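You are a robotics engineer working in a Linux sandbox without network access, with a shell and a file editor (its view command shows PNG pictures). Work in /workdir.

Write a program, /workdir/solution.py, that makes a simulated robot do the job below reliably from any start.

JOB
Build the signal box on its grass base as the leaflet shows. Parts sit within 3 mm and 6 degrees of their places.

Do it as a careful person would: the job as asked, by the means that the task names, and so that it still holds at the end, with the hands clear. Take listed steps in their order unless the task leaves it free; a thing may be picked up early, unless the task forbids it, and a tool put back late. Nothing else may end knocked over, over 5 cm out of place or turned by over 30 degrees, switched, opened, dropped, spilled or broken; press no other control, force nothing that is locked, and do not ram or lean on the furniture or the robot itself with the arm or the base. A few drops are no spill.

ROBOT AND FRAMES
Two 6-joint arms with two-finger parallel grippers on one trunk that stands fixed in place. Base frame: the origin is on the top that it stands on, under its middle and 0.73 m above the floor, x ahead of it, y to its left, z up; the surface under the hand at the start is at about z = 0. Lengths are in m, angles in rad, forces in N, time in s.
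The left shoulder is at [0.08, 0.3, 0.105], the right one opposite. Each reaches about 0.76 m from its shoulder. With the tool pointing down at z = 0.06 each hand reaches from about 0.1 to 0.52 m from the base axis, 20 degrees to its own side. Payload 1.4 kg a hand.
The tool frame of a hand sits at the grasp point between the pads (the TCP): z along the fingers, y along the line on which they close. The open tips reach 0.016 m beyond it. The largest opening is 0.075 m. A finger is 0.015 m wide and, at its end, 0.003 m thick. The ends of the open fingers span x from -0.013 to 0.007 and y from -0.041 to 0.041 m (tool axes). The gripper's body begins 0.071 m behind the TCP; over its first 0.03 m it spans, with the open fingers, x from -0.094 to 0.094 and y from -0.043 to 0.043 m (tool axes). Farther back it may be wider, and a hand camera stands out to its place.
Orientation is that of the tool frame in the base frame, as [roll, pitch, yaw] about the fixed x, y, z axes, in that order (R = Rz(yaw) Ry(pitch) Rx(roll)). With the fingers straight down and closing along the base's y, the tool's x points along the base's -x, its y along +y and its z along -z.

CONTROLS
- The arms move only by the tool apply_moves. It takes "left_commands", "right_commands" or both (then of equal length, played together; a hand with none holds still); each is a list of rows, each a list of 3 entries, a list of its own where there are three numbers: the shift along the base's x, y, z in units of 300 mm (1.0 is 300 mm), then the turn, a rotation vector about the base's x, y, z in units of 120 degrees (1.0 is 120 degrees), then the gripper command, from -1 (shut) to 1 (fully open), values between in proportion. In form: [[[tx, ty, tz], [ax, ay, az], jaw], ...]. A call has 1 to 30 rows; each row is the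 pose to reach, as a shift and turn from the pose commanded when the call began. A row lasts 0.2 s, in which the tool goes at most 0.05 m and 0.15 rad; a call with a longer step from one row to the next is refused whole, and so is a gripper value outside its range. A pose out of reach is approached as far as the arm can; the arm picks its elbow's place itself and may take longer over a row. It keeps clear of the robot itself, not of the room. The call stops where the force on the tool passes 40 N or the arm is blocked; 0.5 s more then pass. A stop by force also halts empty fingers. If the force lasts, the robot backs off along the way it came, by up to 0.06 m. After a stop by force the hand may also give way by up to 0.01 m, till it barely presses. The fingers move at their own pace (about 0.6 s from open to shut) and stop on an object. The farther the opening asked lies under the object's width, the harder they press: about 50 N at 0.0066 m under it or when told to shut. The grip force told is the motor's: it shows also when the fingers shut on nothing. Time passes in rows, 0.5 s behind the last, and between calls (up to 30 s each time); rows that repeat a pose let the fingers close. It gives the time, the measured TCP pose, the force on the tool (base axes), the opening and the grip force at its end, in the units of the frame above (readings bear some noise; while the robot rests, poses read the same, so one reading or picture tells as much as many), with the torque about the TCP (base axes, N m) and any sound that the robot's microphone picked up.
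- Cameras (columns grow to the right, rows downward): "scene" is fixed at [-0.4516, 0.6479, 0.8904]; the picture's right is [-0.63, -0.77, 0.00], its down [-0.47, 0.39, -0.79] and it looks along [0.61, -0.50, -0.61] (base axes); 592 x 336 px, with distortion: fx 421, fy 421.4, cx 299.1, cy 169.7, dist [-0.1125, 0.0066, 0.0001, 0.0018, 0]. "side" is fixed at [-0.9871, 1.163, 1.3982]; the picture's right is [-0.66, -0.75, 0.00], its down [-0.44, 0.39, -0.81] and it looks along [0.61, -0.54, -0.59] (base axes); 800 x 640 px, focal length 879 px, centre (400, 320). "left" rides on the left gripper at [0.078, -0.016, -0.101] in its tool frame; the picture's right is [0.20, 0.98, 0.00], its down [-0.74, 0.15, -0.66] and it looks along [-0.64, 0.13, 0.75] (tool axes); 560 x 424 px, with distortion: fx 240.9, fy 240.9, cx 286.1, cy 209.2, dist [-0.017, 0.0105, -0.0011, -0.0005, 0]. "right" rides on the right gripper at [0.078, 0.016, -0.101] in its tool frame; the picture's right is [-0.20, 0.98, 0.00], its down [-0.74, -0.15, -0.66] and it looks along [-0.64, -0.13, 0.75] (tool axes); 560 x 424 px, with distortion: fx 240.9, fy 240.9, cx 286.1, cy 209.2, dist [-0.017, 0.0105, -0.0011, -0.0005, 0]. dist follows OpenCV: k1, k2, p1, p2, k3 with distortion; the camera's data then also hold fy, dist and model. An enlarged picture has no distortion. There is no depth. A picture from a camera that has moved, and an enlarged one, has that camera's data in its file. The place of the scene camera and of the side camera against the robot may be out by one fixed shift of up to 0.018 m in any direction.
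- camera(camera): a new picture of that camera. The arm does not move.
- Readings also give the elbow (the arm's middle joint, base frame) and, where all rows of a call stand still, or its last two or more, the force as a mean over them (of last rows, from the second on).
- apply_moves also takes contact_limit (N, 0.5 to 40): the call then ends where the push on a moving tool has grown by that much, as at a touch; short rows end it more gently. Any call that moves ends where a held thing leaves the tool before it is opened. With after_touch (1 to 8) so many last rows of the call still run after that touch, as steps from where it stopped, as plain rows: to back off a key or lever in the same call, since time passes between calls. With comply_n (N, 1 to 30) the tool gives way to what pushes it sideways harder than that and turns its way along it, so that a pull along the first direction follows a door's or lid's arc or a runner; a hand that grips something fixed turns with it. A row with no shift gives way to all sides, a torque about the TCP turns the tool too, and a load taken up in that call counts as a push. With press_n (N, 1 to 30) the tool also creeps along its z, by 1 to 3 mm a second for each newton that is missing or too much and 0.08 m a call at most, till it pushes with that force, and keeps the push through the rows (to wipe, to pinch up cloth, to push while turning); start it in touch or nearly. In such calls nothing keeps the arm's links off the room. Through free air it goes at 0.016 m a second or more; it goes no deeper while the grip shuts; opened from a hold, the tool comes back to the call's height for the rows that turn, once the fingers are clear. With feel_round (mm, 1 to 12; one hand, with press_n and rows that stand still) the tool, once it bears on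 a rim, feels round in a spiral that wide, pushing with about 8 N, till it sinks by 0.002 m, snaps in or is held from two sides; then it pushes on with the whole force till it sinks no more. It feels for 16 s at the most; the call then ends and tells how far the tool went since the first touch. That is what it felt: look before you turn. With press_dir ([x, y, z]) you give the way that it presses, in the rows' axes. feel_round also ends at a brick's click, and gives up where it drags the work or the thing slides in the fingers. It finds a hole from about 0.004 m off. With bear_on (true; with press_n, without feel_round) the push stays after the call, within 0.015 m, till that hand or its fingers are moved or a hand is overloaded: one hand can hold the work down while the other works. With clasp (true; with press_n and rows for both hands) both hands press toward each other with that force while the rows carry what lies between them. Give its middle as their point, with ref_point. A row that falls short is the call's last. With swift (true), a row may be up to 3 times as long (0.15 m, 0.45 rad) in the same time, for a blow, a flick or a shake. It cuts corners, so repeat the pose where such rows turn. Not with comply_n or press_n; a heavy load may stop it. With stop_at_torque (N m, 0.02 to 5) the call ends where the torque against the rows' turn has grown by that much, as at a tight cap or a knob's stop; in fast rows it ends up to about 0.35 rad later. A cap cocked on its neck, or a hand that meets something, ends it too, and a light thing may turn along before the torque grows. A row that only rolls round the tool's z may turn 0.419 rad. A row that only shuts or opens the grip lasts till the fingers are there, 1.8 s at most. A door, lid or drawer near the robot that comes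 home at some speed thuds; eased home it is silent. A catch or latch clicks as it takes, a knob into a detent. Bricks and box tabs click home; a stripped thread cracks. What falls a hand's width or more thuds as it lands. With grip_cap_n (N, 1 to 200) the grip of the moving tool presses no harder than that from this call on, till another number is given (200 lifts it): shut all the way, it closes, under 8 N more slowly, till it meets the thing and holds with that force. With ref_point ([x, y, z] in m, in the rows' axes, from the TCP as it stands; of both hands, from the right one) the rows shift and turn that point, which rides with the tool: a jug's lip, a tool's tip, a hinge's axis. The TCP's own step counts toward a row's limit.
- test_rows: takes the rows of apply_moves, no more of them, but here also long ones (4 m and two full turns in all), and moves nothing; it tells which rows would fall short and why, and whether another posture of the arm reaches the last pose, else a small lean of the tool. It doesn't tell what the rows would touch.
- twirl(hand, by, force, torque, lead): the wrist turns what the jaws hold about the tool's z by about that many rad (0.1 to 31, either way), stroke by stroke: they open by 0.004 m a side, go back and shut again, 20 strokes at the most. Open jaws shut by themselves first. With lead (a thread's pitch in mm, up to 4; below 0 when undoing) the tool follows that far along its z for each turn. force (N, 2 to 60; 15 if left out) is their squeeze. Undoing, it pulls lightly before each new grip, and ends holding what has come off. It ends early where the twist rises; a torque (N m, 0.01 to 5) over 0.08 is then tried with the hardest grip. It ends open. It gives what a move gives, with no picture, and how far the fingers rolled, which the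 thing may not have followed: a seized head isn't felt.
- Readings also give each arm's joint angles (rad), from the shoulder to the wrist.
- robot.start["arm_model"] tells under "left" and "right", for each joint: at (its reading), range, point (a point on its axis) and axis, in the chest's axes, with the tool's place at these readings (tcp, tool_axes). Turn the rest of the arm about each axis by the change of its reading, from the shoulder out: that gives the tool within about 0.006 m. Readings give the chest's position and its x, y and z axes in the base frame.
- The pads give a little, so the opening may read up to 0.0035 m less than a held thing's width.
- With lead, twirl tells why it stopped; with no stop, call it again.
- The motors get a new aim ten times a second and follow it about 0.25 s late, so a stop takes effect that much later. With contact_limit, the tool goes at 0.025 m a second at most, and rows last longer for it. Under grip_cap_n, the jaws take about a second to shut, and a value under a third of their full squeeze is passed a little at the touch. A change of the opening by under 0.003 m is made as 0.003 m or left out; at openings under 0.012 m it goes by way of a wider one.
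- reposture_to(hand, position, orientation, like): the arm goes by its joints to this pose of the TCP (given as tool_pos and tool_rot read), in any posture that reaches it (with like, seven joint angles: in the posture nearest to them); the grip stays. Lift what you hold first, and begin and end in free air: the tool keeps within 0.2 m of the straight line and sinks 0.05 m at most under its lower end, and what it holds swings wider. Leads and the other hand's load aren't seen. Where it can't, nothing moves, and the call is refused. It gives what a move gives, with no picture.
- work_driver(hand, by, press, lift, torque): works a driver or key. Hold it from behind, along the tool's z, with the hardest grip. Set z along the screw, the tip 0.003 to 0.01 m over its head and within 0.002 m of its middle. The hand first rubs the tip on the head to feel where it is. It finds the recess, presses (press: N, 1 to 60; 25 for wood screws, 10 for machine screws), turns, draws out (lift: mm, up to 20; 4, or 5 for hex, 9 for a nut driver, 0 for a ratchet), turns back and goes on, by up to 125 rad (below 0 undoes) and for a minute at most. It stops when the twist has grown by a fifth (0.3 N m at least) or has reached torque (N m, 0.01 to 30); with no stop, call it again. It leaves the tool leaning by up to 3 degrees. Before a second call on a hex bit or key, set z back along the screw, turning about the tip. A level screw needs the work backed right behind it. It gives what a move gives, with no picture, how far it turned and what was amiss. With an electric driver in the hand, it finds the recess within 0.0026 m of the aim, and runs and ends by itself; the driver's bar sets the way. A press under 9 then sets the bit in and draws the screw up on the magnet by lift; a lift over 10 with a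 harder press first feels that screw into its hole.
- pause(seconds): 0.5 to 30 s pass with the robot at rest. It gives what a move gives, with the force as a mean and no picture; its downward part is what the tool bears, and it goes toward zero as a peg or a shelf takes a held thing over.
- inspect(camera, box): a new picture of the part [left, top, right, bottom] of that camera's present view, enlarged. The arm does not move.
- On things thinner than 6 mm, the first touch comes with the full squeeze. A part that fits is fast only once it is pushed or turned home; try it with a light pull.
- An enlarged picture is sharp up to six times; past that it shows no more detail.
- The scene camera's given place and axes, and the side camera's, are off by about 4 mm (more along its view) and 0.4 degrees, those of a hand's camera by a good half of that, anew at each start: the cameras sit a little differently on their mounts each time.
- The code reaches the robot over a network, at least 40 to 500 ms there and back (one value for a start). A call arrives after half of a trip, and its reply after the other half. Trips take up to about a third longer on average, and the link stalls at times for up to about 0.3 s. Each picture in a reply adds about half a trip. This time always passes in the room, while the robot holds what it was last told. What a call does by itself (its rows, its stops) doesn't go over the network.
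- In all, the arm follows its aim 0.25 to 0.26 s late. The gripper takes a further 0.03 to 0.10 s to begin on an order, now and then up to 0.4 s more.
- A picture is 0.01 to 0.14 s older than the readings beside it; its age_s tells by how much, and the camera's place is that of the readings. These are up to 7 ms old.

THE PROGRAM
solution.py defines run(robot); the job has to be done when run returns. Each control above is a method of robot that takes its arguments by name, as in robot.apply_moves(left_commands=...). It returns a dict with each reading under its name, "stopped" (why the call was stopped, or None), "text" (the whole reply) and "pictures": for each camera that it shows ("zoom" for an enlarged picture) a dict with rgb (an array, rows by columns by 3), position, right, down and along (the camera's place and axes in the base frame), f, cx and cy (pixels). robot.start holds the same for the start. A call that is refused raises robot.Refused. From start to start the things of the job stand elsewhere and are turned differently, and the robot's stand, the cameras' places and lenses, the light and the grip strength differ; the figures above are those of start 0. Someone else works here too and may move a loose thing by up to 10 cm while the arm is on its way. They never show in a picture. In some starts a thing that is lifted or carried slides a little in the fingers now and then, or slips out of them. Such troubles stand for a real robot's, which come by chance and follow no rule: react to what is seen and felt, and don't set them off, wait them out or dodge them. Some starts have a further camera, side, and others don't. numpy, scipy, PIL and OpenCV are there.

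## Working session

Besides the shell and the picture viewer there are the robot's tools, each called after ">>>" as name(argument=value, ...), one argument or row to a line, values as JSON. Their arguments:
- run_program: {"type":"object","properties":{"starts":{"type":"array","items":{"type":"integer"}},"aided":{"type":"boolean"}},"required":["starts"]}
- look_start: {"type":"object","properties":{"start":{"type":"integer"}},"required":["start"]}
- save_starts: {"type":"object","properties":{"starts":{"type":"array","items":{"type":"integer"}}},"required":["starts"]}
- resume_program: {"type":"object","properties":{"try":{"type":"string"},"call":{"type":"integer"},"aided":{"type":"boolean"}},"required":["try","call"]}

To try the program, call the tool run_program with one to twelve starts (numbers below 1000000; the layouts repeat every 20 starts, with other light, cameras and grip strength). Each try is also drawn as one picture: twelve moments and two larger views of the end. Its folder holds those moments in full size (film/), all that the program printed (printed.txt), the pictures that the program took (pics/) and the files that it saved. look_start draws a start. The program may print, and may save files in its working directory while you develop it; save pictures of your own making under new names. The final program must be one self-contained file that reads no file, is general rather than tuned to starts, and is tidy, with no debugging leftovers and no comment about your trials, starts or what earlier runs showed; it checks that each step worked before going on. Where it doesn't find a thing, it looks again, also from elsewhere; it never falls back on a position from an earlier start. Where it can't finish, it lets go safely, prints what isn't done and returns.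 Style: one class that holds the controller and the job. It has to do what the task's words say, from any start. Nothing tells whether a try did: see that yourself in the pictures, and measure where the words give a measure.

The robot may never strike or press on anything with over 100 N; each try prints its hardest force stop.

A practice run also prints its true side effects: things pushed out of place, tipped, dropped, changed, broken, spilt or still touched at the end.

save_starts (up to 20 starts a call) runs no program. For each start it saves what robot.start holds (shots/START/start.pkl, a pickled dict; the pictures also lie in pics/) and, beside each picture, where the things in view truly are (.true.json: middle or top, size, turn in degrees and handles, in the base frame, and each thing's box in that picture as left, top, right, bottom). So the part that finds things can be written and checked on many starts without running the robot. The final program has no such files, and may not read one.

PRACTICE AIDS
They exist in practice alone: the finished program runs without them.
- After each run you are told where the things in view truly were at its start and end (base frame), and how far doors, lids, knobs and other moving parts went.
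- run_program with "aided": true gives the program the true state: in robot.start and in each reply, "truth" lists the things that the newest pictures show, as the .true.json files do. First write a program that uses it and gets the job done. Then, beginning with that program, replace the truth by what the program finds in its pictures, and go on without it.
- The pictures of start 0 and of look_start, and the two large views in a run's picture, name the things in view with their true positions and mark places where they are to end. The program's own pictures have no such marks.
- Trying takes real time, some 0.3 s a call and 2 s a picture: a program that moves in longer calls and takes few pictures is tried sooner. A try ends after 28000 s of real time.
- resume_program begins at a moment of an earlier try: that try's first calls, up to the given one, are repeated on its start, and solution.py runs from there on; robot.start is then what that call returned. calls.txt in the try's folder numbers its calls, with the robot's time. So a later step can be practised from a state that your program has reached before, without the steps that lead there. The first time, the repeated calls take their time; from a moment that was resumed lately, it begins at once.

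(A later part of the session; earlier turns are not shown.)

```bash
cd /workdir && cat src/a_math.py src/b_col.py src/b_geo.py src/c_parts.py
```

```text
from functools import lru_cache
from types import SimpleNamespace

import cv2
import numpy as np
from scipy.linalg import block_diag
from scipy.spatial import ConvexHull
from scipy.spatial.transform import Rotation

MM, DEG = 0.001, np.pi / 180
HANDS = ("left", "right")
DOWN = np.diag([-1.0, 1.0, -1.0, 1.0])


# ---------------------------------------------------------------- poses

def pose(shift=(0, 0, 0), turn=(0, 0, 0)):
    """Homogeneous transforms from shifts and rotation vectors; both may be batches."""
    shift, turn = np.broadcast_arrays(np.asarray(shift, float), np.asarray(turn, float))
    T = np.zeros(shift.shape[:-1] + (4, 4))
    T[..., :3, :3] = Rotation.from_rotvec(turn.reshape(-1, 3).copy()).as_matrix().reshape(T.shape[:-2] + (3, 3))
    T[..., :3, 3], T[..., 3, 3] = shift, 1
    return T


def at(x=0, y=0, z=0, yaw=0):
    """A level pose from millimetres and degrees."""
    return pose(np.array([x, y, z]) * MM, (0, 0, yaw * DEG))


def nudge(twist):
    return pose(twist[..., :3], twist[..., 3:])


def twist_of(T):
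    return np.r_[T[:3, 3], Rotation.from_matrix(T[:3, :3]).as_rotvec()]


def inv(T):
    return np.linalg.inv(T)


def carry(T, points):
    return points @ np.swapaxes(T[..., :3, :3], -1, -2) + T[..., None, :3, 3]


def raised(T, height):
    return pose(np.multiply.outer(height, (0, 0, 1))) @ T


def adjoint(T):
    A = np.zeros((6, 6))
    A[:3, :3] = A[3:, 3:] = T[:3, :3]
    A[:3, 3:] = np.cross(T[:3, 3], T[:3, :3], axisb=0, axisc=0)
    return A


def spread(mm, deg):
    """Covariance of a pose from its deviations along and about the three axes."""
    return np.diag(np.r_[np.ones(3) * mm * MM, np.ones(3) * deg * DEG] ** 2)


def about(T, covariance):
    """A covariance given in the frame T, seen from the frame that T is given in."""
    return adjoint(T) @ covariance @ adjoint(T).T


def frame(position, x, y, z):
    u, _, v = np.linalg.svd(np.c_[x, y, z])
    T = pose(position)
    T[:3, :3] = u @ v
    return T


def norm(vectors):
    return np.linalg.norm(vectors, axis=-1)


# ---------------------------------------------------------------- paints

# A colour is (log red/green, log green/blue, mean log level). Each row is one cluster of a paint: its share,
# its middle, how the first two drift with the level and the second with the first, and the three deviations.
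COLOURS = (
    ("wood", 0.20, (0.17, 0.37, 4.60), (-0.16, -0.31, 1.25), (0.131, 0.124, 0.57)),
    ("wood", 0.80, (0.20, 0.37, 4.94), (-0.12, -0.12, 0.76), (0.048, 0.050, 0.26)),
    ("board", 0.06, (0.29, 0.49, 4.33), (-0.16, -0.29, 1.74), (0.084, 0.083, 0.50)),
    ("board", 0.94, (0.15, 0.35, 5.15), (-0.14, -0.18, 0.80), (0.050, 0.053, 0.23)),
    ("grass", 1.00, (-0.21, 0.77, 4.51), (0.07, -0.10, -0.03), (0.049, 0.056, 0.29)),
    ("green", 0.29, (-0.43, 0.83, 2.98), (0.11, 0.17, -0.25), (0.207, 0.118, 0.27)),
    ("green", 0.71, (-0.33, 0.74, 3.77), (0.41, -0.34, 0.04), (0.273, 0.099, 0.49)),
    ("brick", 0.18, (0.86, 0.30, 2.81), (0.80, 0.44, 0.17), (0.239, 0.096, 0.36)),
    ("brick", 0.36, (1.00, 0.60, 3.70), (-0.21, -0.12, 0.16), (0.101, 0.098, 0.35)),
    ("brick", 0.46, (0.53, 0.43, 4.10), (-0.23, -0.13, 0.38), (0.117, 0.087, 0.49)),
    ("red", 0.15, (1.75, 0.31, 3.41), (-0.68, 0.16, 0.05), (0.296, 0.152, 0.37)),
    ("red", 0.85, (0.83, 0.45, 4.57), (-0.28, -0.13, 0.27), (0.072, 0.045, 0.27)),
    ("stone", 0.12, (0.08, 0.19, 4.53), (0.00, -0.04, 0.47), (0.042, 0.048, 0.33)),
    ("stone", 0.88, (0.03, 0.10, 5.17), (-0.01, -0.05, 0.29), (0.036, 0.038, 0.22)),
    ("cream", 0.38, (0.18, 0.39, 4.65), (-0.02, -0.09, 1.34), (0.078, 0.082, 0.32)),
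    ("cream", 0.62, (0.05, 0.15, 5.30), (-0.12, -0.30, 1.19), (0.043, 0.064, 0.25)),
    ("slate", 0.05, (0.16, 0.21, 3.03), (-0.17, -0.10, 1.08), (0.108, 0.109, 0.31)),
    ("slate", 0.95, (-0.04, -0.05, 4.40), (0.00, -0.01, 0.58), (0.041, 0.045, 0.31)),
    ("black", 0.55, (0.26, 0.37, 3.16), (-0.04, 0.19, 0.85), (0.076, 0.112, 0.45)),
    ("black", 0.45, (0.04, 0.09, 3.78), (0.03, 0.06, 1.34), (0.082, 0.088, 0.43)),
    ("earth", 1.00, (0.48, 0.50, 3.03), (0.02, 0.42, 0.43), (0.087, 0.104, 0.37)),
    ("desk", 0.40, (0.72, 0.73, 3.23), (-0.27, 0.35, -0.49), (0.067, 0.119, 0.29)),
    ("desk", 0.60, (0.37, 0.26, 4.53), (-0.07, -0.07, 0.71), (0.055, 0.046, 0.21)),
    ("barrel", 0.32, (0.67, 0.71, 3.24), (-0.13, 0.51, 0.28), (0.074, 0.126, 0.34)),
    ("barrel", 0.68, (0.35, 0.38, 4.59), (-0.15, -0.27, 1.43), (0.067, 0.066, 0.29)),
    ("clay", 1.00, (0.57, 0.75, 4.40), (-0.27, -0.24, 0.72), (0.082, 0.082, 0.50)),
    ("yellow", 1.00, (0.34, 1.80, 4.21), (-0.18, -0.65, 1.99), (0.060, 0.421, 0.36)),
    ("blue", 1.00, (-0.42, -0.61, 3.80), (0.25, 0.30, 0.65), (0.206, 0.084, 0.48)),
    ("robot", 1.00, (0.19, 0.34, 4.18), (-0.04, -0.01, 1.22), (0.082, 0.084, 0.82)),
)
PAINT = {name: i for i, name in enumerate(dict.fromkeys(row[0] for row in COLOURS))}
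GRID_START, GRID_STEP, GRID_SIZE = np.float32([-1.2, -1.2, 2.1]), np.float32([0.03, 0.04, 0.09]), (98, 82, 40)


# ---------------------------------------------------------------- shapes, as unions of convex pieces (mm)

def piece(points, paint, top=None, smooth=False):
    points = np.array(points, float) * MM
    hull = ConvexHull(points)
    first = (hull.equations[:, :3] @ hull.equations[:, :3].T > 1 - 1e-7).argmax(1)
    kept, face = np.unique(first, return_inverse=True)
    edges = [(*sorted(np.delete(corners, k)), face[i], face[j]) for i, corners in enumerate(hull.simplices)
             for k, j in enumerate(hull.neighbors[i]) if j > i and face[i] != face[j]]
    planes = hull.equations[kept]
    paints = np.where(planes[:, 2] > 0.5, PAINT[top or paint], PAINT[paint])
    return SimpleNamespace(points=points, planes=planes, paints=paints, edges=sorted(edges), smooth=smooth,
                           facets=hull.simplices, face=face)


def box(xs, ys, zs, paint, top=None):
    return piece([(x, y, z) for x in xs for y in ys for z in zs], paint, top)


def lathe(profile, paint, sides=20):
    angles = np.arange(sides) * 2 * np.pi / sides
    return piece([(r * np.cos(a), r * np.sin(a), z) for r, z in profile for a in angles], paint, smooth=True)


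def kerb(x, y, half_x, half_y, width, zs, paint):
    return [side for s in (1, -1) for side in (
        box((x - half_x - width, x + half_x + width), (y + s * half_y, y + s * (half_y + width)), zs, paint),
        box((x + s * half_x, x + s * (half_x + width)), (y - half_y, y + half_y), zs, paint))]


def ring(x, y, radii, zs, paint):
    angles = np.linspace(0, 2 * np.pi, 17)
    return [piece([(x + r * np.cos(a), y + r * np.sin(a), z) for r in radii for z in zs for a in angles[i:i + 2]], paint)
            for i in range(16)]


def body(pieces, spacing=4 * MM):
    """Pieces joined for ray casting and distances, with probe points along their edges."""
    most = max(len(p.planes) for p in pieces)
    planes = np.array([np.pad(p.planes, ((0, most - len(p.planes)), (0, 0)), "edge") for p in pieces])
    paints = np.array([np.pad(p.paints, (0, most - len(p.paints)), "edge") for p in pieces])
    bounds = np.array([(p.points.min(0), p.points.max(0)) for p in pieces])
    corners = np.array([[(x, y, z) for x in b[:, 0] for y in b[:, 1] for z in b[:, 2]] for b in bounds])
    low, high = bounds[:, 0].min(0), bounds[:, 1].max(0)
    box_corners = np.array([(x, y, z) for x in (low[0], high[0]) for y in (low[1], high[1]) for z in (low[2], high[2])])
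    probes = np.concatenate([np.linspace(*p.points[[a, b]], 2 + int(norm(p.points[a] - p.points[b]) / spacing))
                             for p in pieces for a, b, _, _ in p.edges])
    return SimpleNamespace(planes=planes, paints=paints, corners=corners, box=box_corners, probes=np.unique(probes.round(5), axis=0),
                           middle=(low + high) / 2, half=(high - low) / 2)


def distance(shape, points):
    """Distance of points from a shape, below zero inside it."""
    planes = shape.planes.astype("f4").transpose(1, 0, 2)
    heights = planes.reshape(-1, 4) @ np.c_[points, np.ones(len(points))].astype("f4").T
    return heights.reshape(planes.shape[:2] + (len(points),)).max(0).min(0)


def nearness(shape, points):
    """Like distance, for points in any layout; far from the shape, its bounding box stands in for it."""
    distances = (np.abs(points - shape.middle) - shape.half).max(-1)
    near = distances < 0.05
    distances[near] = np.maximum(distances[near], distance(shape, points[near]))
    return distances


def gap(moving, poses, fixed, T):
    """The clearance between a shape at several poses and a fixed one."""
    relative = inv(T) @ poses
    gaps = (np.abs(carry(relative, moving.middle[None])[:, 0] - fixed.middle) - fixed.half
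            - np.abs(relative[:, :3, :3]) @ moving.half).max(1)
    near = gaps < 0.04
    if near.any():
        gaps[near] = np.minimum(nearness(fixed, carry(relative[near], moving.probes)).min(1),
                                nearness(moving, carry(inv(relative[near]), fixed.probes)).min(1))
    return gaps


def model(pieces):
    """A body with sample points on its open edges and faces."""
    shape = body(pieces)
    step = np.clip(norm(shape.half) / 50, 1 * MM, 4 * MM)
    rng = np.random.default_rng(0)
    edges, facets = [], []
    for p in pieces:
        for a, b, f, g in p.edges:
            along, sides = p.points[b] - p.points[a], p.planes[[f, g], :3]
            count = round(norm(along) / step)
            edges += [(p.points[a] + along * (i + 0.5) / count, along / norm(along), sides,
                       p.smooth and sides[0] @ sides[1] > 0.8) for i in range(count)]
        facets += [(p.points[corners], p.planes[f, :3], p.paints[f]) for corners, f in zip(p.facets, p.face)]
    points, directions, sides, smooth = map(np.array, zip(*edges))
    bare = distance(shape, points + 0.05 * MM * sides.sum(1)) > 0.01 * MM
    shape.edge = SimpleNamespace(points=points[bare], directions=directions[bare], sides=sides[bare],
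                                 smooth=smooth[bare], step=step, phase=np.cumsum(bare)[bare] * 0.618034 % 1)
    corners, normals, paints = map(np.array, zip(*facets))
    areas = norm(np.cross(corners[:, 1] - corners[:, 0], corners[:, 2] - corners[:, 0])) / 2
    picks = rng.choice(len(areas), 3000, p=areas / areas.sum())
    points = np.einsum("ij,ijk->ik", rng.dirichlet((1, 1, 1), len(picks)), corners[picks])
    bare = distance(shape, points + 0.05 * MM * normals[picks]) > 0.01 * MM
    shape.skin = SimpleNamespace(points=points[bare], normals=normals[picks][bare], paints=paints[picks][bare],
                                 area=areas.sum() / len(picks))
    return shape


def cast(scene, rays):
    """What rays (x/z, y/z) meet in a scene of (shape, pose in the camera): depth, index, paint and normal."""
    depth, index = np.full(len(rays), np.inf), np.full(len(rays), -1)
    paint, normal = np.full(len(rays), PAINT["wood"]), np.zeros((len(rays), 3))
    directions = np.c_[rays, np.ones(len(rays))]
    for k, (shape, T) in enumerate(scene):
        corners = carry(T, shape.corners)
        if corners[..., 2].max() < 5 * MM:
            continue
        flat = corners[..., :2] / np.maximum(corners[..., 2:], 2 * MM)
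        low, high = flat.min(1), flat.max(1)
        near = np.flatnonzero(((rays > low.min(0)) & (rays < high.max(0))).all(1))
        u, v = rays[near, :1], rays[near, 1:]
        ray, part = np.nonzero((u > low[:, 0]) & (u < high[:, 0]) & (v > low[:, 1]) & (v < high[:, 1]))
        if not len(ray):
            continue
        ray, normals = near[ray], shape.planes[..., :3] @ T[:3, :3].T
        slope = np.einsum("ipk,ik->ip", normals[part], directions[ray]) + 1e-12
        reach = (normals @ T[:3, 3] - shape.planes[..., 3])[part] / slope
        entries = np.where(slope < 0, reach, 0)
        entry, face = entries.max(1), entries.argmax(1)
        hits = np.flatnonzero((entry > 3 * MM) & (entry < depth[ray]) & (entry < np.where(slope > 0, reach, np.inf).min(1)))
        hits = hits[np.argsort(-entry[hits])]
        ray, part, face = ray[hits], part[hits], face[hits]
        depth[ray], index[ray], paint[ray], normal[ray] = entry[hits], k, shape.paints[part, face], normals[part, face]
    return depth, index, paint, normal


# ---------------------------------------------------------------- the kit (mm; origin under the middle of each part)

def both(half):
    return -half, half


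def corner_boxes(xs, ys, zs, paint, top=None):
    return [box(a * np.array(xs), b * np.array(ys), zs, paint, top) for a in (1, -1) for b in (1, -1)]


def pinch(middle, axis, width, cost=0.0):
    """Two faces that the pads can take, around a point of the part."""
    return SimpleNamespace(middle=np.array(middle) * MM, axis=np.array(axis, float), width=width * MM, cost=cost)


def pinches_round(heights, width, count):
    return [pinch((0, 0, z), (np.cos(a), np.sin(a), 0), width) for z in heights for a in np.arange(count) * np.pi / count]


def part(pieces, solid=None, pinches=(), place=None, entry=0, turns=1, lies=(), on="base"):
    """A part's looks and, where simpler, its solid; its place on the part that bears it and the height above
    that at which it enters; in how many turns about its upright it is the same; and the sides that it can fall on."""
    thing = model(pieces)
    thing.solid, thing.pinches, thing.place, thing.entry = body(solid or pieces), pinches, place, entry * MM
    thing.turns = pose(turn=np.outer(np.arange(turns), (0, 0, 2 * np.pi / turns)))
    thing.round, thing.on = turns > 4, on
    thing.rests = pose(turn=np.array([(0, 0, 0), *lies]) * DEG)
    return thing


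def wall(half, place, openings=()):
    slab = [box(both(half), both(2.5), (0, 54), "brick", "red")]
    trim = [decal for x, w, z0, z1, paint in openings for decal in (
        box((x - w, x + w), both(2.6), (z0, z1), "cream"),
        box((x - w + 1.5, x + w - 1.5), both(2.7), (z0 + 1.5 * (z0 > 0), z1 - 3.4), paint))]
    faces = [pinch((x, 0, z), (0, 1, 0), 5, abs(x) / 20) for x in (-12, 0, 12) for z in (36, 44)]
    return part(slab + trim, slab, faces, place, entry=54, turns=2, lies=[(90, 0, 0)])


def make_kit():
    X, Y = (1, 0, 0), (0, 1, 0)
    sides = [(90, 0, 0), (-90, 0, 0)]
    kit = {}

    slab = [box(both(102), both(66), (0, 16.2), "earth", "grass")]
    posts = [p for xs, ys, z in (((52.5, 62.4), (28.4, 38.3), 70), ((48.5, 52.5), (24.4, 28.4), 69.2),
                                 ((58.4, 62.4), (24.4, 28.4), 69.2), ((48.5, 52.5), (34.3, 38.3), 69.2))
             for p in corner_boxes(xs, ys, (16, z), "brick", "red")]
    kit["base"] = part(slab + posts + [box(both(62.4), both(38.3), (15, 16.3), "stone")]
                       + kerb(79.7, -9, 11.7, 43.8, 4, (16, 19.8), "stone") + ring(-82.6, -22.2, (10.8, 13.7), (16, 21), "stone"),
                       slab + corner_boxes((48.5, 62.4), (24.4, 38.3), (16, 70), "brick")
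                       + [box((64, 95.5), (-57, 39), (16, 20), "stone"), box((-96, -69), (-36, -8.5), (16, 21), "stone")])

    barrel = [lathe([(9.7, 0), (9.7, 26)], "barrel")]
    kit["butt"] = part(barrel + [lathe([(9.9, z), (9.9, z + 2)], "black") for z in (5, 19)], barrel,
                       pinches_round((13, 17), 19.4, 12), at(-82.6, -22.2, 16), entry=5, turns=24, lies=sides[:1])

    parapet = [piece([(x, y, z) for x in (6, 11) for y, z in ((-43, 0), (43, 0), (43, 78), (15, 78), (-43, 21))], "brick", "stone")]
    steps = [box((-11, 6), (-43 + 6.4 * i, -43 + 6.4 * (i + 1) if i < 9 else 43), (0, 6.2 * (i + 1)), "brick", "stone") for i in range(10)]
    flight = [piece([(x, y, z) for x in (-11, 6) for y, z in ((-43, 0), (43, 0), (43, 62), (14.6, 62), (-43, 6.2))], "brick")]
    kit["stairs"] = part(parapet + steps, parapet + flight,
                         [pinch((0, y, z), X, 22) for y, z in ((8, 38), (16, 46), (24, 46))] + [pinch((8.5, y, 70), X, 5, 1) for y in (20, 28)],
                         at(79.7, -9, 16), entry=5, lies=[(0, 90, 0), (0, -90, 0), (-90, 0, 0)])

    kit["short wall"] = wall(27.5, at(55.45, 0, 16, 90))
    kit["long wall"] = wall(51.5, at(0, 31.35, 16))
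    kit["door wall"] = wall(27.5, at(-55.45, 0, 16, 90), [(0, 10.6, 0, 41.4, "green")])
    kit["window wall"] = wall(51.5, at(0, -31.35, 16), [(x, 8.6, 16.3, 41.3, "black") for x in (-28, 0, 28)])

    deck = [box(both(47), both(23), (0, 5), "board"), box(both(62), both(38), (5, 8.8), "board"),
            box(both(56), both(33), (8.8, 12.8), "board"), box((-19, 11), (8, 22), (12.8, 33), "desk")]
    kit["floor"] = part(deck + kerb(-8, -17, 28.4, 7.4, 3.2, (12.8, 15.8), "slate") + ring(36, 14.1, (8.6, 11.6), (12.8, 16.5), "slate"),
                        deck + [box((-40, 24), (-28, -6), (12, 16), "slate"), box((24.5, 47.5), (2.5, 25.5), (12, 17), "slate")],
                        [pinch((-4, 15, 26), Y, 14), pinch((-4, 15, 26), X, 30, 0.5)], at(0, 0, 65), entry=5)

    kit["stove"] = part([lathe([(7.5, 0), (7.5, 18.2), (5.6, 21.8)], "black"), lathe([(2.4, 21.8), (2.4, 33)], "black", 12)], None,
                        pinches_round((12,), 15, 12), at(36, 14.1, 12.8), entry=4, turns=24, lies=sides[:1], on="floor")

    frame_ = [box(both(28), both(7), (0, 11), "black")]
    levers = [box((8 * i - 25.5, 8 * i - 22.5), both(1.5), (11, 23.7), paint)
              for i, paint in enumerate(("yellow", "red", "blue", "cream", "blue", "red", "yellow"))]
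    kit["levers"] = part(frame_ + levers, frame_ + [box(both(25.5), both(1.5), (11, 30), "black")],
                         [pinch((0, 0, 9), Y, 14)], at(-8, -17, 12.8), entry=4, turns=2, lies=sides[:1], on="floor")

    bars = [box((x - 1, x + 1), (s * 36.2, s * 37.8), (15, 39), "green") for x in np.arange(-2, 3) * 19.4 for s in (1, -1)]
    kit["cabin"] = part(kerb(0, 0, 58, 34, 4, (0, 15), "cream") + kerb(0, 0, 58, 34, 4, (39, 44), "cream") + bars
                        + corner_boxes((57.9, 62.2), (33.9, 38.2), (0, 44.1), "green") + corner_boxes((60.2, 61.8), (10, 12), (15, 39), "green")
                        + [box((61, 62.3), (13, 33.4), (2, 39), "green")], kerb(0, 0, 58, 34, 4, (0, 44), "cream"),
                        [pinch((x, s * 36, 38), Y, 4, abs(x) / 20) for s in (1, -1) for x in (-15, 0, 15)]
                        + [pinch((s * 60, 0, 38), X, 4, 1.5) for s in (1, -1)], at(0, 0, 8.8), entry=4, lies=sides, on="floor")

    hip = piece([(x, y, z) for a, b, z in ((68, 44, 7.2), (46, 10.2, 26.1)) for x in both(a) for y in both(b)], "slate")
    kit["roof"] = part([box(both(57), both(33), (0, 4), "cream"), box(both(68), both(44), (4, 7.2), "cream"), hip,
                        box(both(18), both(7), (26, 38.2), "cream")] + kerb(36, 0, 7.5, 7.5, 3.2, (25, 31), "slate"), None,
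                       [pinch((0, 0, 33), Y, 14)], at(0, 0, 40), entry=4, on="cabin")

    kit["chimney"] = part([box(both(7), both(7), (0, 28.5), "brick", "red"), lathe([(4.4, 28.5), (3.8, 38)], "clay", 12)], None,
                          pinches_round((15, 21), 14, 2), at(36, 0, 26), entry=6, turns=4, lies=sides[:1], on="roof")
    return kit


def panel(pieces, sides):
    """A pale thing that is found by the contrast along some of its sides, each given by its ends and the way inward."""
    thing = part(pieces)
    thing.rim = np.concatenate([np.linspace(a, b, 20) for a, b, _ in sides]) * MM
    thing.inward = np.repeat([inward for _, _, inward in sides], 20, 0)
    return thing


def make_furniture():
    board = panel([box(both(155), both(125), (0, 8), "board"), box((148, 155), both(125), (8, 26), "wood", "board")],
                  [((-155, -120, 8), (-155, 120, 8), (1, 0, 0))] + [((-150, 125 * s, 8), (130, 125 * s, 8), (0, -s, 0)) for s in both(1)])
    leaflet = panel([piece([(x, y, z) for x, z in ((0, 0), (135, 265), (193, 0)) for y in both(210)], "stone")],
                    [((0, 0, 0), (0, 205 * s, 0), (0.45, 0, 0.89)) for s in both(1)]
                    + [((3, 210 * s, 6), (70, 210 * s, 137), (0, -s, 0)) for s in both(1)])
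    return {"wall board": board, "roof board": board, "leaflet": leaflet}
```

```bash
cd /workdir && cat src/d_vis.py src/e_arm.py
```

```text
# ---------------------------------------------------------------- pictures

FRONT, SIDE = 0.56, 0.62      # how far ahead and to each side things are looked for


def paint_table():
    """For each cell of the colour grid, how strongly it speaks for each paint (clipped log odds)."""
    cells = np.stack(np.indices(GRID_SIZE), -1).reshape(-1, 3).astype("f4") * GRID_STEP + GRID_START
    density = np.zeros((len(cells), len(PAINT)), "f4")
    for paint, share, (red, green, light), (red_slope, green_slope, coupling), deviations in COLOURS:
        d_light = cells[:, 2] - light
        d_red = cells[:, 0] - red - red_slope * d_light
        d_green = cells[:, 1] - green - green_slope * d_light - coupling * d_red
        square = ((np.c_[d_red, d_green, d_light] / deviations) ** 2).sum(1)
        density[:, PAINT[paint]] += share * (1 + square / 8) ** -5.5 / np.prod(deviations)
    usual = 0.3 * density[:, PAINT["wood"]] + 0.7 * density.mean(1) + 0.02
    return np.log(np.minimum(0.08 + density / usual[:, None], 5))


def prepare(picture):
    """A picture without distortion, with its pixels sorted into the colour grid."""
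    rgb, f = picture["rgb"], picture["f"]
    centre = np.array([picture["cx"], picture["cy"]]) - 0.5
    if picture.get("dist") is not None:
        lens, ideal = (np.array([[f, 0, centre[0]], [0, fy, centre[1]], [0, 0, 1]]) for fy in (picture.get("fy", f), f))
        maps = cv2.initUndistortRectifyMap(lens, np.array(picture["dist"], float), None, ideal, rgb.shape[1::-1], cv2.CV_32FC1)
        rgb = cv2.remap(rgb, *maps, cv2.INTER_CUBIC, borderMode=cv2.BORDER_REPLICATE)
    image = cv2.GaussianBlur(rgb.astype("f4"), (0, 0), 0.6)
    r, g, b = np.log(image + 8).transpose(2, 0, 1)
    cell = np.rint((np.dstack([r - g, g - b, (r + g + b) / 3]) - GRID_START) / GRID_STEP).astype(int)
    return SimpleNamespace(image=image, f=f, centre=centre, size=np.array(rgb.shape[1::-1]),
                           cells=np.ravel_multi_index(tuple(cell.transpose(2, 0, 1)), GRID_SIZE, "clip").astype("i4"),
                           told=frame(picture["position"], picture["right"], picture["down"], picture["along"]))


def pixels(view, points):
    return points[..., :2] / np.maximum(points[..., 2:], MM) * view.f + view.centre


def within(view, px, border=0):
    return (px[..., 0] > border) & (px[..., 1] > border) & (px[..., 0] < view.size[0] - 1 - border) & (px[..., 1] < view.size[1] - 1 - border)


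def pixel_index(view, px):
    column, row = (np.clip(px[..., i] + 0.5, 0, view.size[i] - 1).astype("i4") for i in (0, 1))
    return row * view.size[0] + column


def odds(view, px, paints):
    return view.table.ravel()[view.cells.ravel()[pixel_index(view, px)] * len(PAINT) + paints]


def flow(view, T, points):
    """How the pixels of a thing's points move with its twist: one 2 x 6 matrix a point."""
    seen = carry(T, points)
    depth = np.maximum(seen[:, 2], 10 * MM)[:, None, None]
    shift = (T[:2, :3] - seen[:, :2, None] / depth * T[2, :3]) * view.f / depth
    return np.concatenate([shift, np.cross(points[:, None], shift)], 2)


def outline(view, scene, taps, most):
    """Visible edge points of the scene's first thing, with the paints due at pixel offsets across each edge."""
    shape, T = scene[0]
    edge = shape.edge
    seen, turned = carry(T, edge.points), edge.directions @ T[:3, :3].T
    facing = np.einsum("ijk,ik->ij", edge.sides @ T[:3, :3].T, seen) < 0
    depth, px = np.maximum(seen[:, 2:], MM), pixels(view, seen)
    along = turned[:, :2] - seen[:, :2] / depth * turned[:, 2:]
    length = norm(along) * edge.step * view.f / depth[:, 0]
    shown = np.where(edge.smooth, facing[:, 0] != facing[:, 1], facing.any(1)) & (seen[:, 2] > 0.02) & within(view, px, 5)
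    shown &= ~view.arms[pixel_index(view, px)]
    i = np.flatnonzero(shown & (norm(along) > 0.15) & (edge.phase < length / max(2.5, length[shown].sum() / most)))
    i = i[cast(scene, (px[i] - view.centre) / view.f)[0] > seen[i, 2] - 0.4 * MM]
    along = along[i] / norm(along[i])[:, None]
    across = np.c_[-along[:, 1], along[:, 0]]
    offsets = np.r_[-np.array(taps[::-1]), taps]
    spots = px[i, None] + across[:, None] * offsets[:, None]
    depth, index, paint, normal = (a.reshape((len(i), len(offsets)) + a.shape[1:])
                                   for a in cast(scene, (spots.reshape(-1, 2) - view.centre) / view.f))
    a, b = len(taps) - 1, len(taps)
    contrast = paint[:, a] != paint[:, b]
    broken = ((normal[:, a] * normal[:, b]).sum(1) < 0.8) | (np.abs(np.minimum(depth[:, a], 9) - np.minimum(depth[:, b], 9)) > 3 * MM)
    good = (contrast | broken) & ((index[:, a] == 0) | (index[:, b] == 0)) & (paint != PAINT["robot"]).all(1)
    return SimpleNamespace(points=edge.points[i][good], px=px[i][good], along=along[good], across=across[good],
                           spots=spots[good], paints=paint[good], contrast=contrast[good])


def coarse_step(view, scene, offset, prior, reach, rng):
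    """The twist that lays the thing's paints best on the picture, by a random search that narrows."""
    edge = outline(view, scene, [1.3, max(3, reach / 5), max(5, reach / 2)], 350)
    if len(edge.px) < 8:
        return np.zeros(6)
    J = flow(view, scene[0][1], edge.points)
    stiffness = inv(prior)
    scatter = np.linalg.cholesky(inv(stiffness + np.einsum("iak,ial->kl", J, J) / len(J) / (reach / 2) ** 2))
    taps = rng.permutation(edge.paints.size)[:420]
    spots, paints = edge.spots.reshape(-1, 2)[taps].astype("f4"), edge.paints.ravel()[taps].astype("i4")
    J = J[taps // 6].reshape(-1, 6).astype("f4")
    best = np.zeros((1, 6))
    for scale, count in ((1, 700), (0.4, 250), (0.2, 250), (0.1, 200)):
        twists = np.r_[best, best[rng.integers(len(best), size=count)] + scale * rng.normal(size=(count, 6)) @ scatter.T]
        moved = spots + (twists.astype("f4") @ J.T).reshape(len(twists), -1, 2)
        score = 150 * odds(view, moved, paints).mean(1) - 0.5 * (((twists + offset) @ stiffness) * (twists + offset)).sum(1)
        best = twists[np.argsort(-score)[:8]]
    return best[0]


def fine_step(view, scene, offset, prior, reach):
    """One robust least-squares step onto the picture's edges, with its information and the share that fits."""
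    edge = outline(view, scene, [1.3, 3], 1100)
    if len(edge.px) < 8:
        return None
    steps = np.arange(-reach - 1.5, reach + 1.6, 0.5)
    lines = edge.px[:, None] + edge.across[:, None] * steps[:, None]
    profile = sum(cv2.remap(view.image, (lines + edge.along[:, None] * s).astype("f4"), None, cv2.INTER_LINEAR,
                            borderMode=cv2.BORDER_REPLICATE) for s in (-1.5, 0, 1.5)) / 3
    slope, steps = norm(profile[:, 4:] - profile[:, :-4]), steps[3:-3]
    before, peak, after = slope[:, :-2], slope[:, 1:-1], slope[:, 2:]
    spots = edge.spots[:, None] + (edge.across[:, None] * steps[:, None])[:, :, None]
    due, swapped = (odds(view, spots, paints[:, None]).mean(2) for paints in (edge.paints, edge.paints[:, ::-1]))
    merit = (peak >= np.maximum(before, after)) * peak / (peak + 30) / (1 + np.exp(-2 * due)) / (1 + np.exp(2 * (swapped - due)))
    pick = np.arange(len(merit)), (merit * np.exp(-(steps / reach) ** 2)).argmax(1)
    bend = np.minimum(before[pick] - 2 * peak[pick] + after[pick], -1e-6)
    miss = steps[pick[1]] + np.clip(0.25 * (before[pick] - after[pick]) / bend, -0.25, 0.25)
    J = np.einsum("ia,iak->ik", edge.across, flow(view, scene[0][1], edge.points))
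    stiffness, twist = inv(prior), np.zeros(6)
    for width in np.geomspace(reach, max(1, reach / 3), 6):
        weight = merit[pick] / (1 + ((miss - J @ twist) / width) ** 2) ** 2
        information, pull = J.T @ (weight[:, None] * J), J.T @ (weight * miss)
        twist = np.linalg.solve(information + stiffness, pull - stiffness @ offset)
    fits = (np.abs(miss - J @ twist) < 1.3) & (merit[pick] > 0.15)
    return SimpleNamespace(twist=twist, information=information, pull=pull - information @ twist, edge=edge, fits=fits,
                           miss=miss - J @ twist, merit=merit[pick], count=int(edge.contrast.sum()),
                           quality=(fits & edge.contrast).sum() / (edge.contrast.sum() + 4))


def align(view, scene, prior, rng):
    """Fits the scene's first thing to the picture, starting at its pose there, which has the given covariance."""
    shape, start = scene[0]
    J = flow(view, start, shape.box)
    reach = min(2.5 * np.sqrt(np.median(np.einsum("iak,kl,ial->i", J, prior, J))), 200)
    T, fit = start, None
    while reach > 4:
        T = T @ nudge(coarse_step(view, [(shape, T)] + scene[1:], twist_of(inv(start) @ T), prior, reach, rng))
        reach /= 2.5
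    for reach in (4, 3, 2):
        fit = fine_step(view, [(shape, T)] + scene[1:], twist_of(inv(start) @ T), prior, reach)
        if fit is None:
            return None
        T = fit.pose = T @ nudge(fit.twist)
    return fit



def mask_of(view, test):
    """The pixels whose rays pass a test, a little enlarged."""
    grid = np.stack(np.meshgrid(*(np.arange(1, size, 3) for size in view.size)), -1)
    hit = test((grid.reshape(-1, 2) - view.centre) / view.f).reshape(grid.shape[:2]).astype("f4")
    return cv2.resize(hit, view.size.tolist()).ravel() > 0.1


def covered(view, scene):
    return mask_of(view, lambda rays: cast(scene, rays)[1] >= 0)


def blocked(middles, radii, rays):
    """Which rays meet one of some balls in front of the camera."""
    along = np.c_[rays, np.ones(len(rays))] @ middles.T / np.sqrt(1 + (rays ** 2).sum(1, keepdims=True))
    return ((along > 0) & ((middles ** 2).sum(1) - along ** 2 < radii ** 2)).any(1)


def behind_balls(view, middles, radii):
    return mask_of(view, lambda rays: blocked(middles, radii, rays))


def off_table(view):
    def test(rays):
        rays = np.c_[rays, np.ones(len(rays))] @ view.camera[:3, :3].T
        x, y, _ = (view.camera[:3, 3] + rays * (view.camera[2, 3] / np.maximum(-rays[:, 2:], 1e-3))).T
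        return (x > FRONT + 0.02) | (x < 0) | (np.abs(y) > SIDE)
    return mask_of(view, test)


def support(view, px, paints):
    """Which pixels are free, and how much more they speak for these paints than for the bare table or board."""
    index = pixel_index(view, px)
    cells, table = view.cells.ravel()[index] * len(PAINT), view.table.ravel()
    bare = np.maximum(np.maximum(table[cells + PAINT["wood"]], table[cells + PAINT["board"]]), -1)
    return view.free[index] & within(view, px), np.maximum(table[cells + paints] - bare, -0.8)


def level_poses(spots):
    """Poses from rows of x, y, z and yaw."""
    return pose(spots[..., :3], spots[..., 3:] * (0, 0, 1))


def guesses(thing, rest, views, rng):
    """Poses at which a thing that rests on a given side agrees best with the views' colours, the best first."""
    normals, paints = thing.skin.normals @ rest[:3, :3].T, thing.skin.paints
    weights = ((normals[:, 2] > -0.5) & (paints != PAINT["board"])) / np.sqrt(np.bincount(paints)[paints])
    used = rng.choice(len(paints), 120, p=weights / weights.sum())
    rest = pose(-np.r_[carry(rest, thing.skin.points[used]).mean(0)[:2], carry(rest, thing.solid.probes)[:, 2].min()]) @ rest
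    points, normals, paints = carry(rest, thing.skin.points[used]).astype("f4"), normals[used].astype("f4"), paints[used]

    def score(spots):
        total, poses = 0, level_poses(spots)
        for view in views:
            T = (inv(view.camera) @ poses).astype("f4")
            seen = carry(T, points)
            facing = -np.einsum("nik,nik->ni", normals @ T[:, :3, :3].transpose(0, 2, 1), seen)
            free, votes = support(view, pixels(view, seen), paints)
            weights = free * np.maximum(facing, 0) / np.einsum("nik,nik->ni", seen, seen)
            total += weights.sum(1) * np.log1p((weights * votes).sum(1) / (weights.sum(1) + 1e-6))
        return total - 1e6 * np.maximum(carry(poses @ rest, thing.box)[..., 0].max(1) - FRONT, 0)

    seeds = []
    for view in views:
        px, sample = rng.uniform(0, view.size, (40000, 2)), rng.integers(len(used), size=40000)
        hot = np.multiply(*support(view, px, paints[sample])) > 1.5
        rays = np.c_[(px[hot] - view.centre) / view.f, np.ones(hot.sum())] @ view.camera[:3, :3].T
        level, yaw = rng.choice((0, 8 * MM), hot.sum()), rng.uniform(-np.pi, np.pi, hot.sum())
        local = carry(level_poses(np.c_[0 * yaw, 0 * yaw, level, yaw]), points[sample[hot], None])[:, 0]
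        hits = view.camera[:3, 3] + rays * ((local[:, 2] - view.camera[2, 3]) / np.minimum(rays[:, 2], -1e-3))[:, None]
        seeds.append(np.c_[(hits - local)[:, :2], level, yaw])
    seeds = rng.permutation(np.concatenate(seeds))
    seeds = seeds[(seeds[:, 0] > 0) & (seeds[:, 0] < FRONT) & (np.abs(seeds[:, 1]) < SIDE)][:2500]
    if not len(seeds):
        return []
    size = norm(thing.half)
    spots = seeds[distinct(level_poses(seeds) @ rest, score(seeds), thing, 0.6 * size)]
    for step in np.geomspace(0.25 * size + 2 * MM, MM, 7):
        steps = rng.normal(size=(len(spots), 24, 4)) * (step, step, min(step, 3 * MM), 1.5 * step / size)
        steps[:, :4] = np.outer(np.arange(4), (0, 0, 0, np.pi / 2))
        steps[:, 4:10, :2] = np.c_[np.cos(spots[:, 3]), np.sin(spots[:, 3])][:, None] * rng.normal(size=(len(spots), 6, 1)) * size / 2
        tried = np.clip(spots[:, None] + steps, (0, -SIDE, 0, -99), (FRONT, SIDE, 0.018, 99))
        scores = score(tried.reshape(-1, 4)).reshape(len(spots), -1)
        spots = tried[np.arange(len(spots)), scores.argmax(1)]
    poses = level_poses(spots) @ rest
    return list(poses[distinct(poses, scores.max(1), thing, 0.3 * size)])


def panel_near(thing, middle, views, rng):
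    """The pose near a point at which a panel's rim has the most contrast."""
    spots = np.array([[*middle[:2], 0, 0]])
    for step, count in zip(np.geomspace(0.05, 0.002, 7), (3000, 600, 400, 300, 300, 200, 200)):
        spots = spots[rng.integers(len(spots), size=count)] + rng.normal(size=(count, 4)) * (step, step, 0, 2 * step)
        points, total = thing.rim + np.array([1, -1])[:, None, None, None] * thing.inward * (step / 3 + MM), 0
        for view in views:
            px = pixels(view, carry(inv(view.camera) @ level_poses(spots), points))
            index = pixel_index(view, px)
            light, clear = np.log(view.image[..., 2].ravel()[index] + 8), (view.clear[index] & within(view, px)).all(0)
            total += (np.clip(light[0] - light[1], -0.4, 0.4) * clear).sum(1)
        spots = spots[np.argsort(-total)[:10]]
    return level_poses(spots[0])


def distinct(poses, scores, thing, apart):
    """The indices of the best poses, leaving out each that lies near a better one."""
    corners, left, kept = carry(poses, thing.box), np.argsort(-scores), []
    while len(left) and len(kept) < 20:
        kept.append(left[0])
        alike = carry(poses[left[0]] @ thing.turns, thing.box)
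        left = left[norm(corners[left, None] - alike).mean(2).min(1) > apart]
    return kept


# ---------------------------------------------------------------- the arms

SHOULDER = {"left": pose((0.06, 0.3, 0.1052)), "right": pose((0.06, -0.3, 0.1052))}
UPPER_ARM, FOREARM, WRIST, TCP = 0.264, 0.2522, 0.074, np.array([0.044, 0, 0.1663])
LINKS = np.array([(0, 0, 0), (0.02, 0, 0), (0, 0, UPPER_ARM), (0, 0, FOREARM), (0, 0, WRIST), (0, 0, 0)])
AXES = np.array([(0, 0, 1), (0, 1, 0), (0, 1, 0), (0, 1, 0), (-1, 0, 0), (0, 0, 1)])
LIMITS = np.array([(-2.0, -1.536, 0.2, -1.296, -1.536, -2.059), (2.0, 2.059, 2.814, 1.776, 1.536, 2.059)])
WIDEST = 0.075
EYE = {"left": "left eye", "right": "right eye"}
OTHER = {"left": "right", "right": "left"}

# Deviations of an arm's errors: its stand's pose, and for each joint its offset, its sag and its play.
PLAY = np.array([0.06, 0.06, 0.06, 0.15, 0.15, 0.15]) * DEG
ARM_DEVIATIONS = np.r_[np.array([8, 4, 2.5]) * MM, np.array([0.3, 0.3, 0.3, 0.6, 0.7, 0.8, 2.5, 2, 2]) * DEG, [0.03] * 6, PLAY]
USUAL_ERRORS = np.r_[np.zeros(12), 0, 0.03, 0.03, 0.055, 0.05, 0, np.zeros(6)]

# Balls that cover an arm: the link that carries each, its middle there and its radius (mm).
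BALLS = np.array([(0, 0, 0, -70, 60), (0, 10, 0, 0, 62),
                  *[(1, 0, 0, z, 45) for z in (60, 110, 160, 210)], (2, -20, 0, 0, 68),
                  *[(2, -40, 0, z, 45) for z in (50, 100, 150, 200)], (3, 0, 0, 0, 48), (3, -45, 0, 70, 45), (4, 0, 0, 0, 42),
                  (6, -44, 0, -120, 45), (6, -65, 0, -85, 60), (6, -15, 0, -85, 60), (6, 78, 0, -115, 42), (6, -15, 0, -25, 50)])
MAST = np.array([(-0.2 * z, 0, z, 0.05) for z in np.arange(0, 0.7, 0.05)])
FEET = body([box((0, 110), (y - 105, y + 105), (0, 6), "robot") for y in both(300)])

# A finger's sections from the tip back, each as corners of tool x, tool z and the thickness there (mm).
FINGER = (((-9, 16, 2.5), (6.5, 16, 2.5)), ((8, -12, 7), (-33, -12, 5)), ((8, -35, 14.5), (-56, -38, 10)),
          ((8, -76, 31), (-94, -60, 16), (-94, -76, 31)))


def links(q):
    """The frames of the six links and of the tool, from the shoulder."""
    steps = pose(LINKS, AXES * q[..., None])
    frames = [steps[..., 0, :, :]]
    for i in range(1, 6):
        frames.append(frames[-1] @ steps[..., i, :, :])
    return np.stack(frames + [frames[-1] @ pose(TCP)], -3)


def joints_for(T):
    """The joint angles that bring the tool to poses given from the shoulder."""
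    x, z = T[..., :3, 0], T[..., :3, 2]
    wrist = T[..., :3, 3] - T[..., :3, :3] @ TCP
    swing = np.arctan2(wrist[..., 1], wrist[..., 0])
    c, s = np.cos(swing), np.sin(swing)
    pitch = np.arctan2(z[..., 0] * c + z[..., 1] * s, z[..., 2]) % (2 * np.pi)
    out = norm(wrist[..., :2]) - LINKS[1, 0] - WRIST * np.sin(pitch)
    up = wrist[..., 2] - WRIST * np.cos(pitch)
    elbow = np.arccos(np.clip((out ** 2 + up ** 2 - UPPER_ARM ** 2 - FOREARM ** 2) / (2 * UPPER_ARM * FOREARM), -1, 1))
    lift = np.arctan2(out, up) - np.arctan2(FOREARM * np.sin(elbow), UPPER_ARM + FOREARM * np.cos(elbow))
    level = np.stack([np.cos(pitch) * c, np.cos(pitch) * s, -np.sin(pitch)], -1)
    return np.stack([swing, lift, elbow, pitch - lift - elbow, np.arcsin(np.clip(z[..., 1] * c - z[..., 0] * s, -1, 1)),
                     np.arctan2((np.cross(level, x) * z).sum(-1), (level * x).sum(-1))], -1)


def leeway(q):
    return np.minimum(q - LIMITS[0], LIMITS[1] - q).min(-1)


def bend(q, errors):
    """How far the joints truly are from their readings: offset, sag under the gripper's weight, and play."""
    pitches = np.cumsum(q[..., 1:4], -1)
    gripper = WRIST + 0.046 * np.cos(q[..., 4])
    reach = np.sin(pitches) * np.stack(np.broadcast_arrays(UPPER_ARM, FOREARM, gripper), -1)
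    levers = np.zeros_like(q)
    levers[..., 1:4] = np.cumsum(reach[..., ::-1], -1)[..., ::-1]
    levers[..., 4] = 0.046 * np.sin(q[..., 4]) * np.cos(pitches[..., 2])
    return errors[..., 6:12] + errors[..., 12:18] * levers + errors[..., 18:24]


def true_links(hand, q, errors):
    return (SHOULDER[hand] @ nudge(errors[..., :6]))[..., None, :, :] @ links(q + bend(q, errors))


def balls(frames):
    """Middles and radii of the balls that cover an arm."""
    carriers = frames[..., BALLS[:, 0], :3, :]
    middles = np.einsum("...bij,bj->...bi", carriers[..., :3], BALLS[:, 1:4] * MM) + carriers[..., 3]
    return np.concatenate([middles, np.broadcast_to(BALLS[:, 4:] * MM, middles.shape[:-1] + (1,))], -1)


def ball_gap(a, b):
    return (norm(a[..., :, None, :3] - b[..., None, :, :3]) - a[..., :, None, 3] - b[..., None, :, 3]).min((-1, -2))


@lru_cache(None)
def gripper(hand, opening):
    """The shape of a hand at an opening given in whole millimetres."""
    half, side = opening / 2, -16 if hand == "left" else 16
    fingers = [piece([(x, s * (half + y), z) for x, z, thickness in a + b for y in (0, thickness)], "robot")
               for s in (1, -1) for a, b in zip(FINGER, FINGER[1:])]
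    camera = piece([(x, side + y, z) for y in both(22) for x, z in ((64, -110), (92, -84), (116, -110), (86, -140), (0, -112), (0, -140))], "robot")
    return body(fingers + [box((-97, 12), both(max(half + 35, 58)), (-117, -60), "robot"), camera,
                           box((-78, -10), both(34), (-205, -117), "robot")], spacing=1)


def coverage(cameras, points):
    """How well hand cameras show points in the part of the picture that the fingers leave free, and from which side."""
    x, y, z = np.moveaxis(carry(inv(cameras), points), -1, 0)
    sights = cameras[..., None, :3, 3] - points
    ranges = norm(sights)
    shown = (np.abs(x) < 1.05 * z) & (y > -0.8 * z) & (y < -0.1 * z)
    return shown * np.clip(0.33 / ranges, 0, 1) ** 2 * np.clip(1.5 * sights[..., 2] / ranges, 0, 1), sights / ranges[..., None]


def grasps_of(thing):
    """All tool poses at which the fingers can take a part, in its frame, with their widths and costs."""
    pitches, depths = (a.ravel() for a in np.meshgrid(np.arange(0, 360, 7.5) * DEG, (1, 4, 8, 13)))
    leans = pose(turn=np.outer(pitches, (0, 1, 0))) @ pose(np.c_[0 * depths + 1.2, 0 * depths, depths - 16] * MM)
    found = []
    for pinch_ in thing.pinches:
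        for y in (pinch_.axis, -pinch_.axis):
            z = np.array([0, 0, -1] if abs(y[2]) < 0.5 else [1, 0, 0])
            tools = frame(pinch_.middle, np.cross(y, z), y, z) @ leans
            free = gap(gripper("left", round(pinch_.width / MM) + 8), tools, thing.solid, np.eye(4)) > MM
            found.append((tools[free], np.full(free.sum(), pinch_.width), pinch_.cost + ((14 - depths[free]) / 10) ** 3))
    return [np.concatenate(column) for column in zip(*found)]


def apart(thing, A, B):
    """How far a thing's corners lie apart at two poses, at the most."""
    return norm(carry(A, thing.box) - carry(B, thing.box)).max(-1)
```

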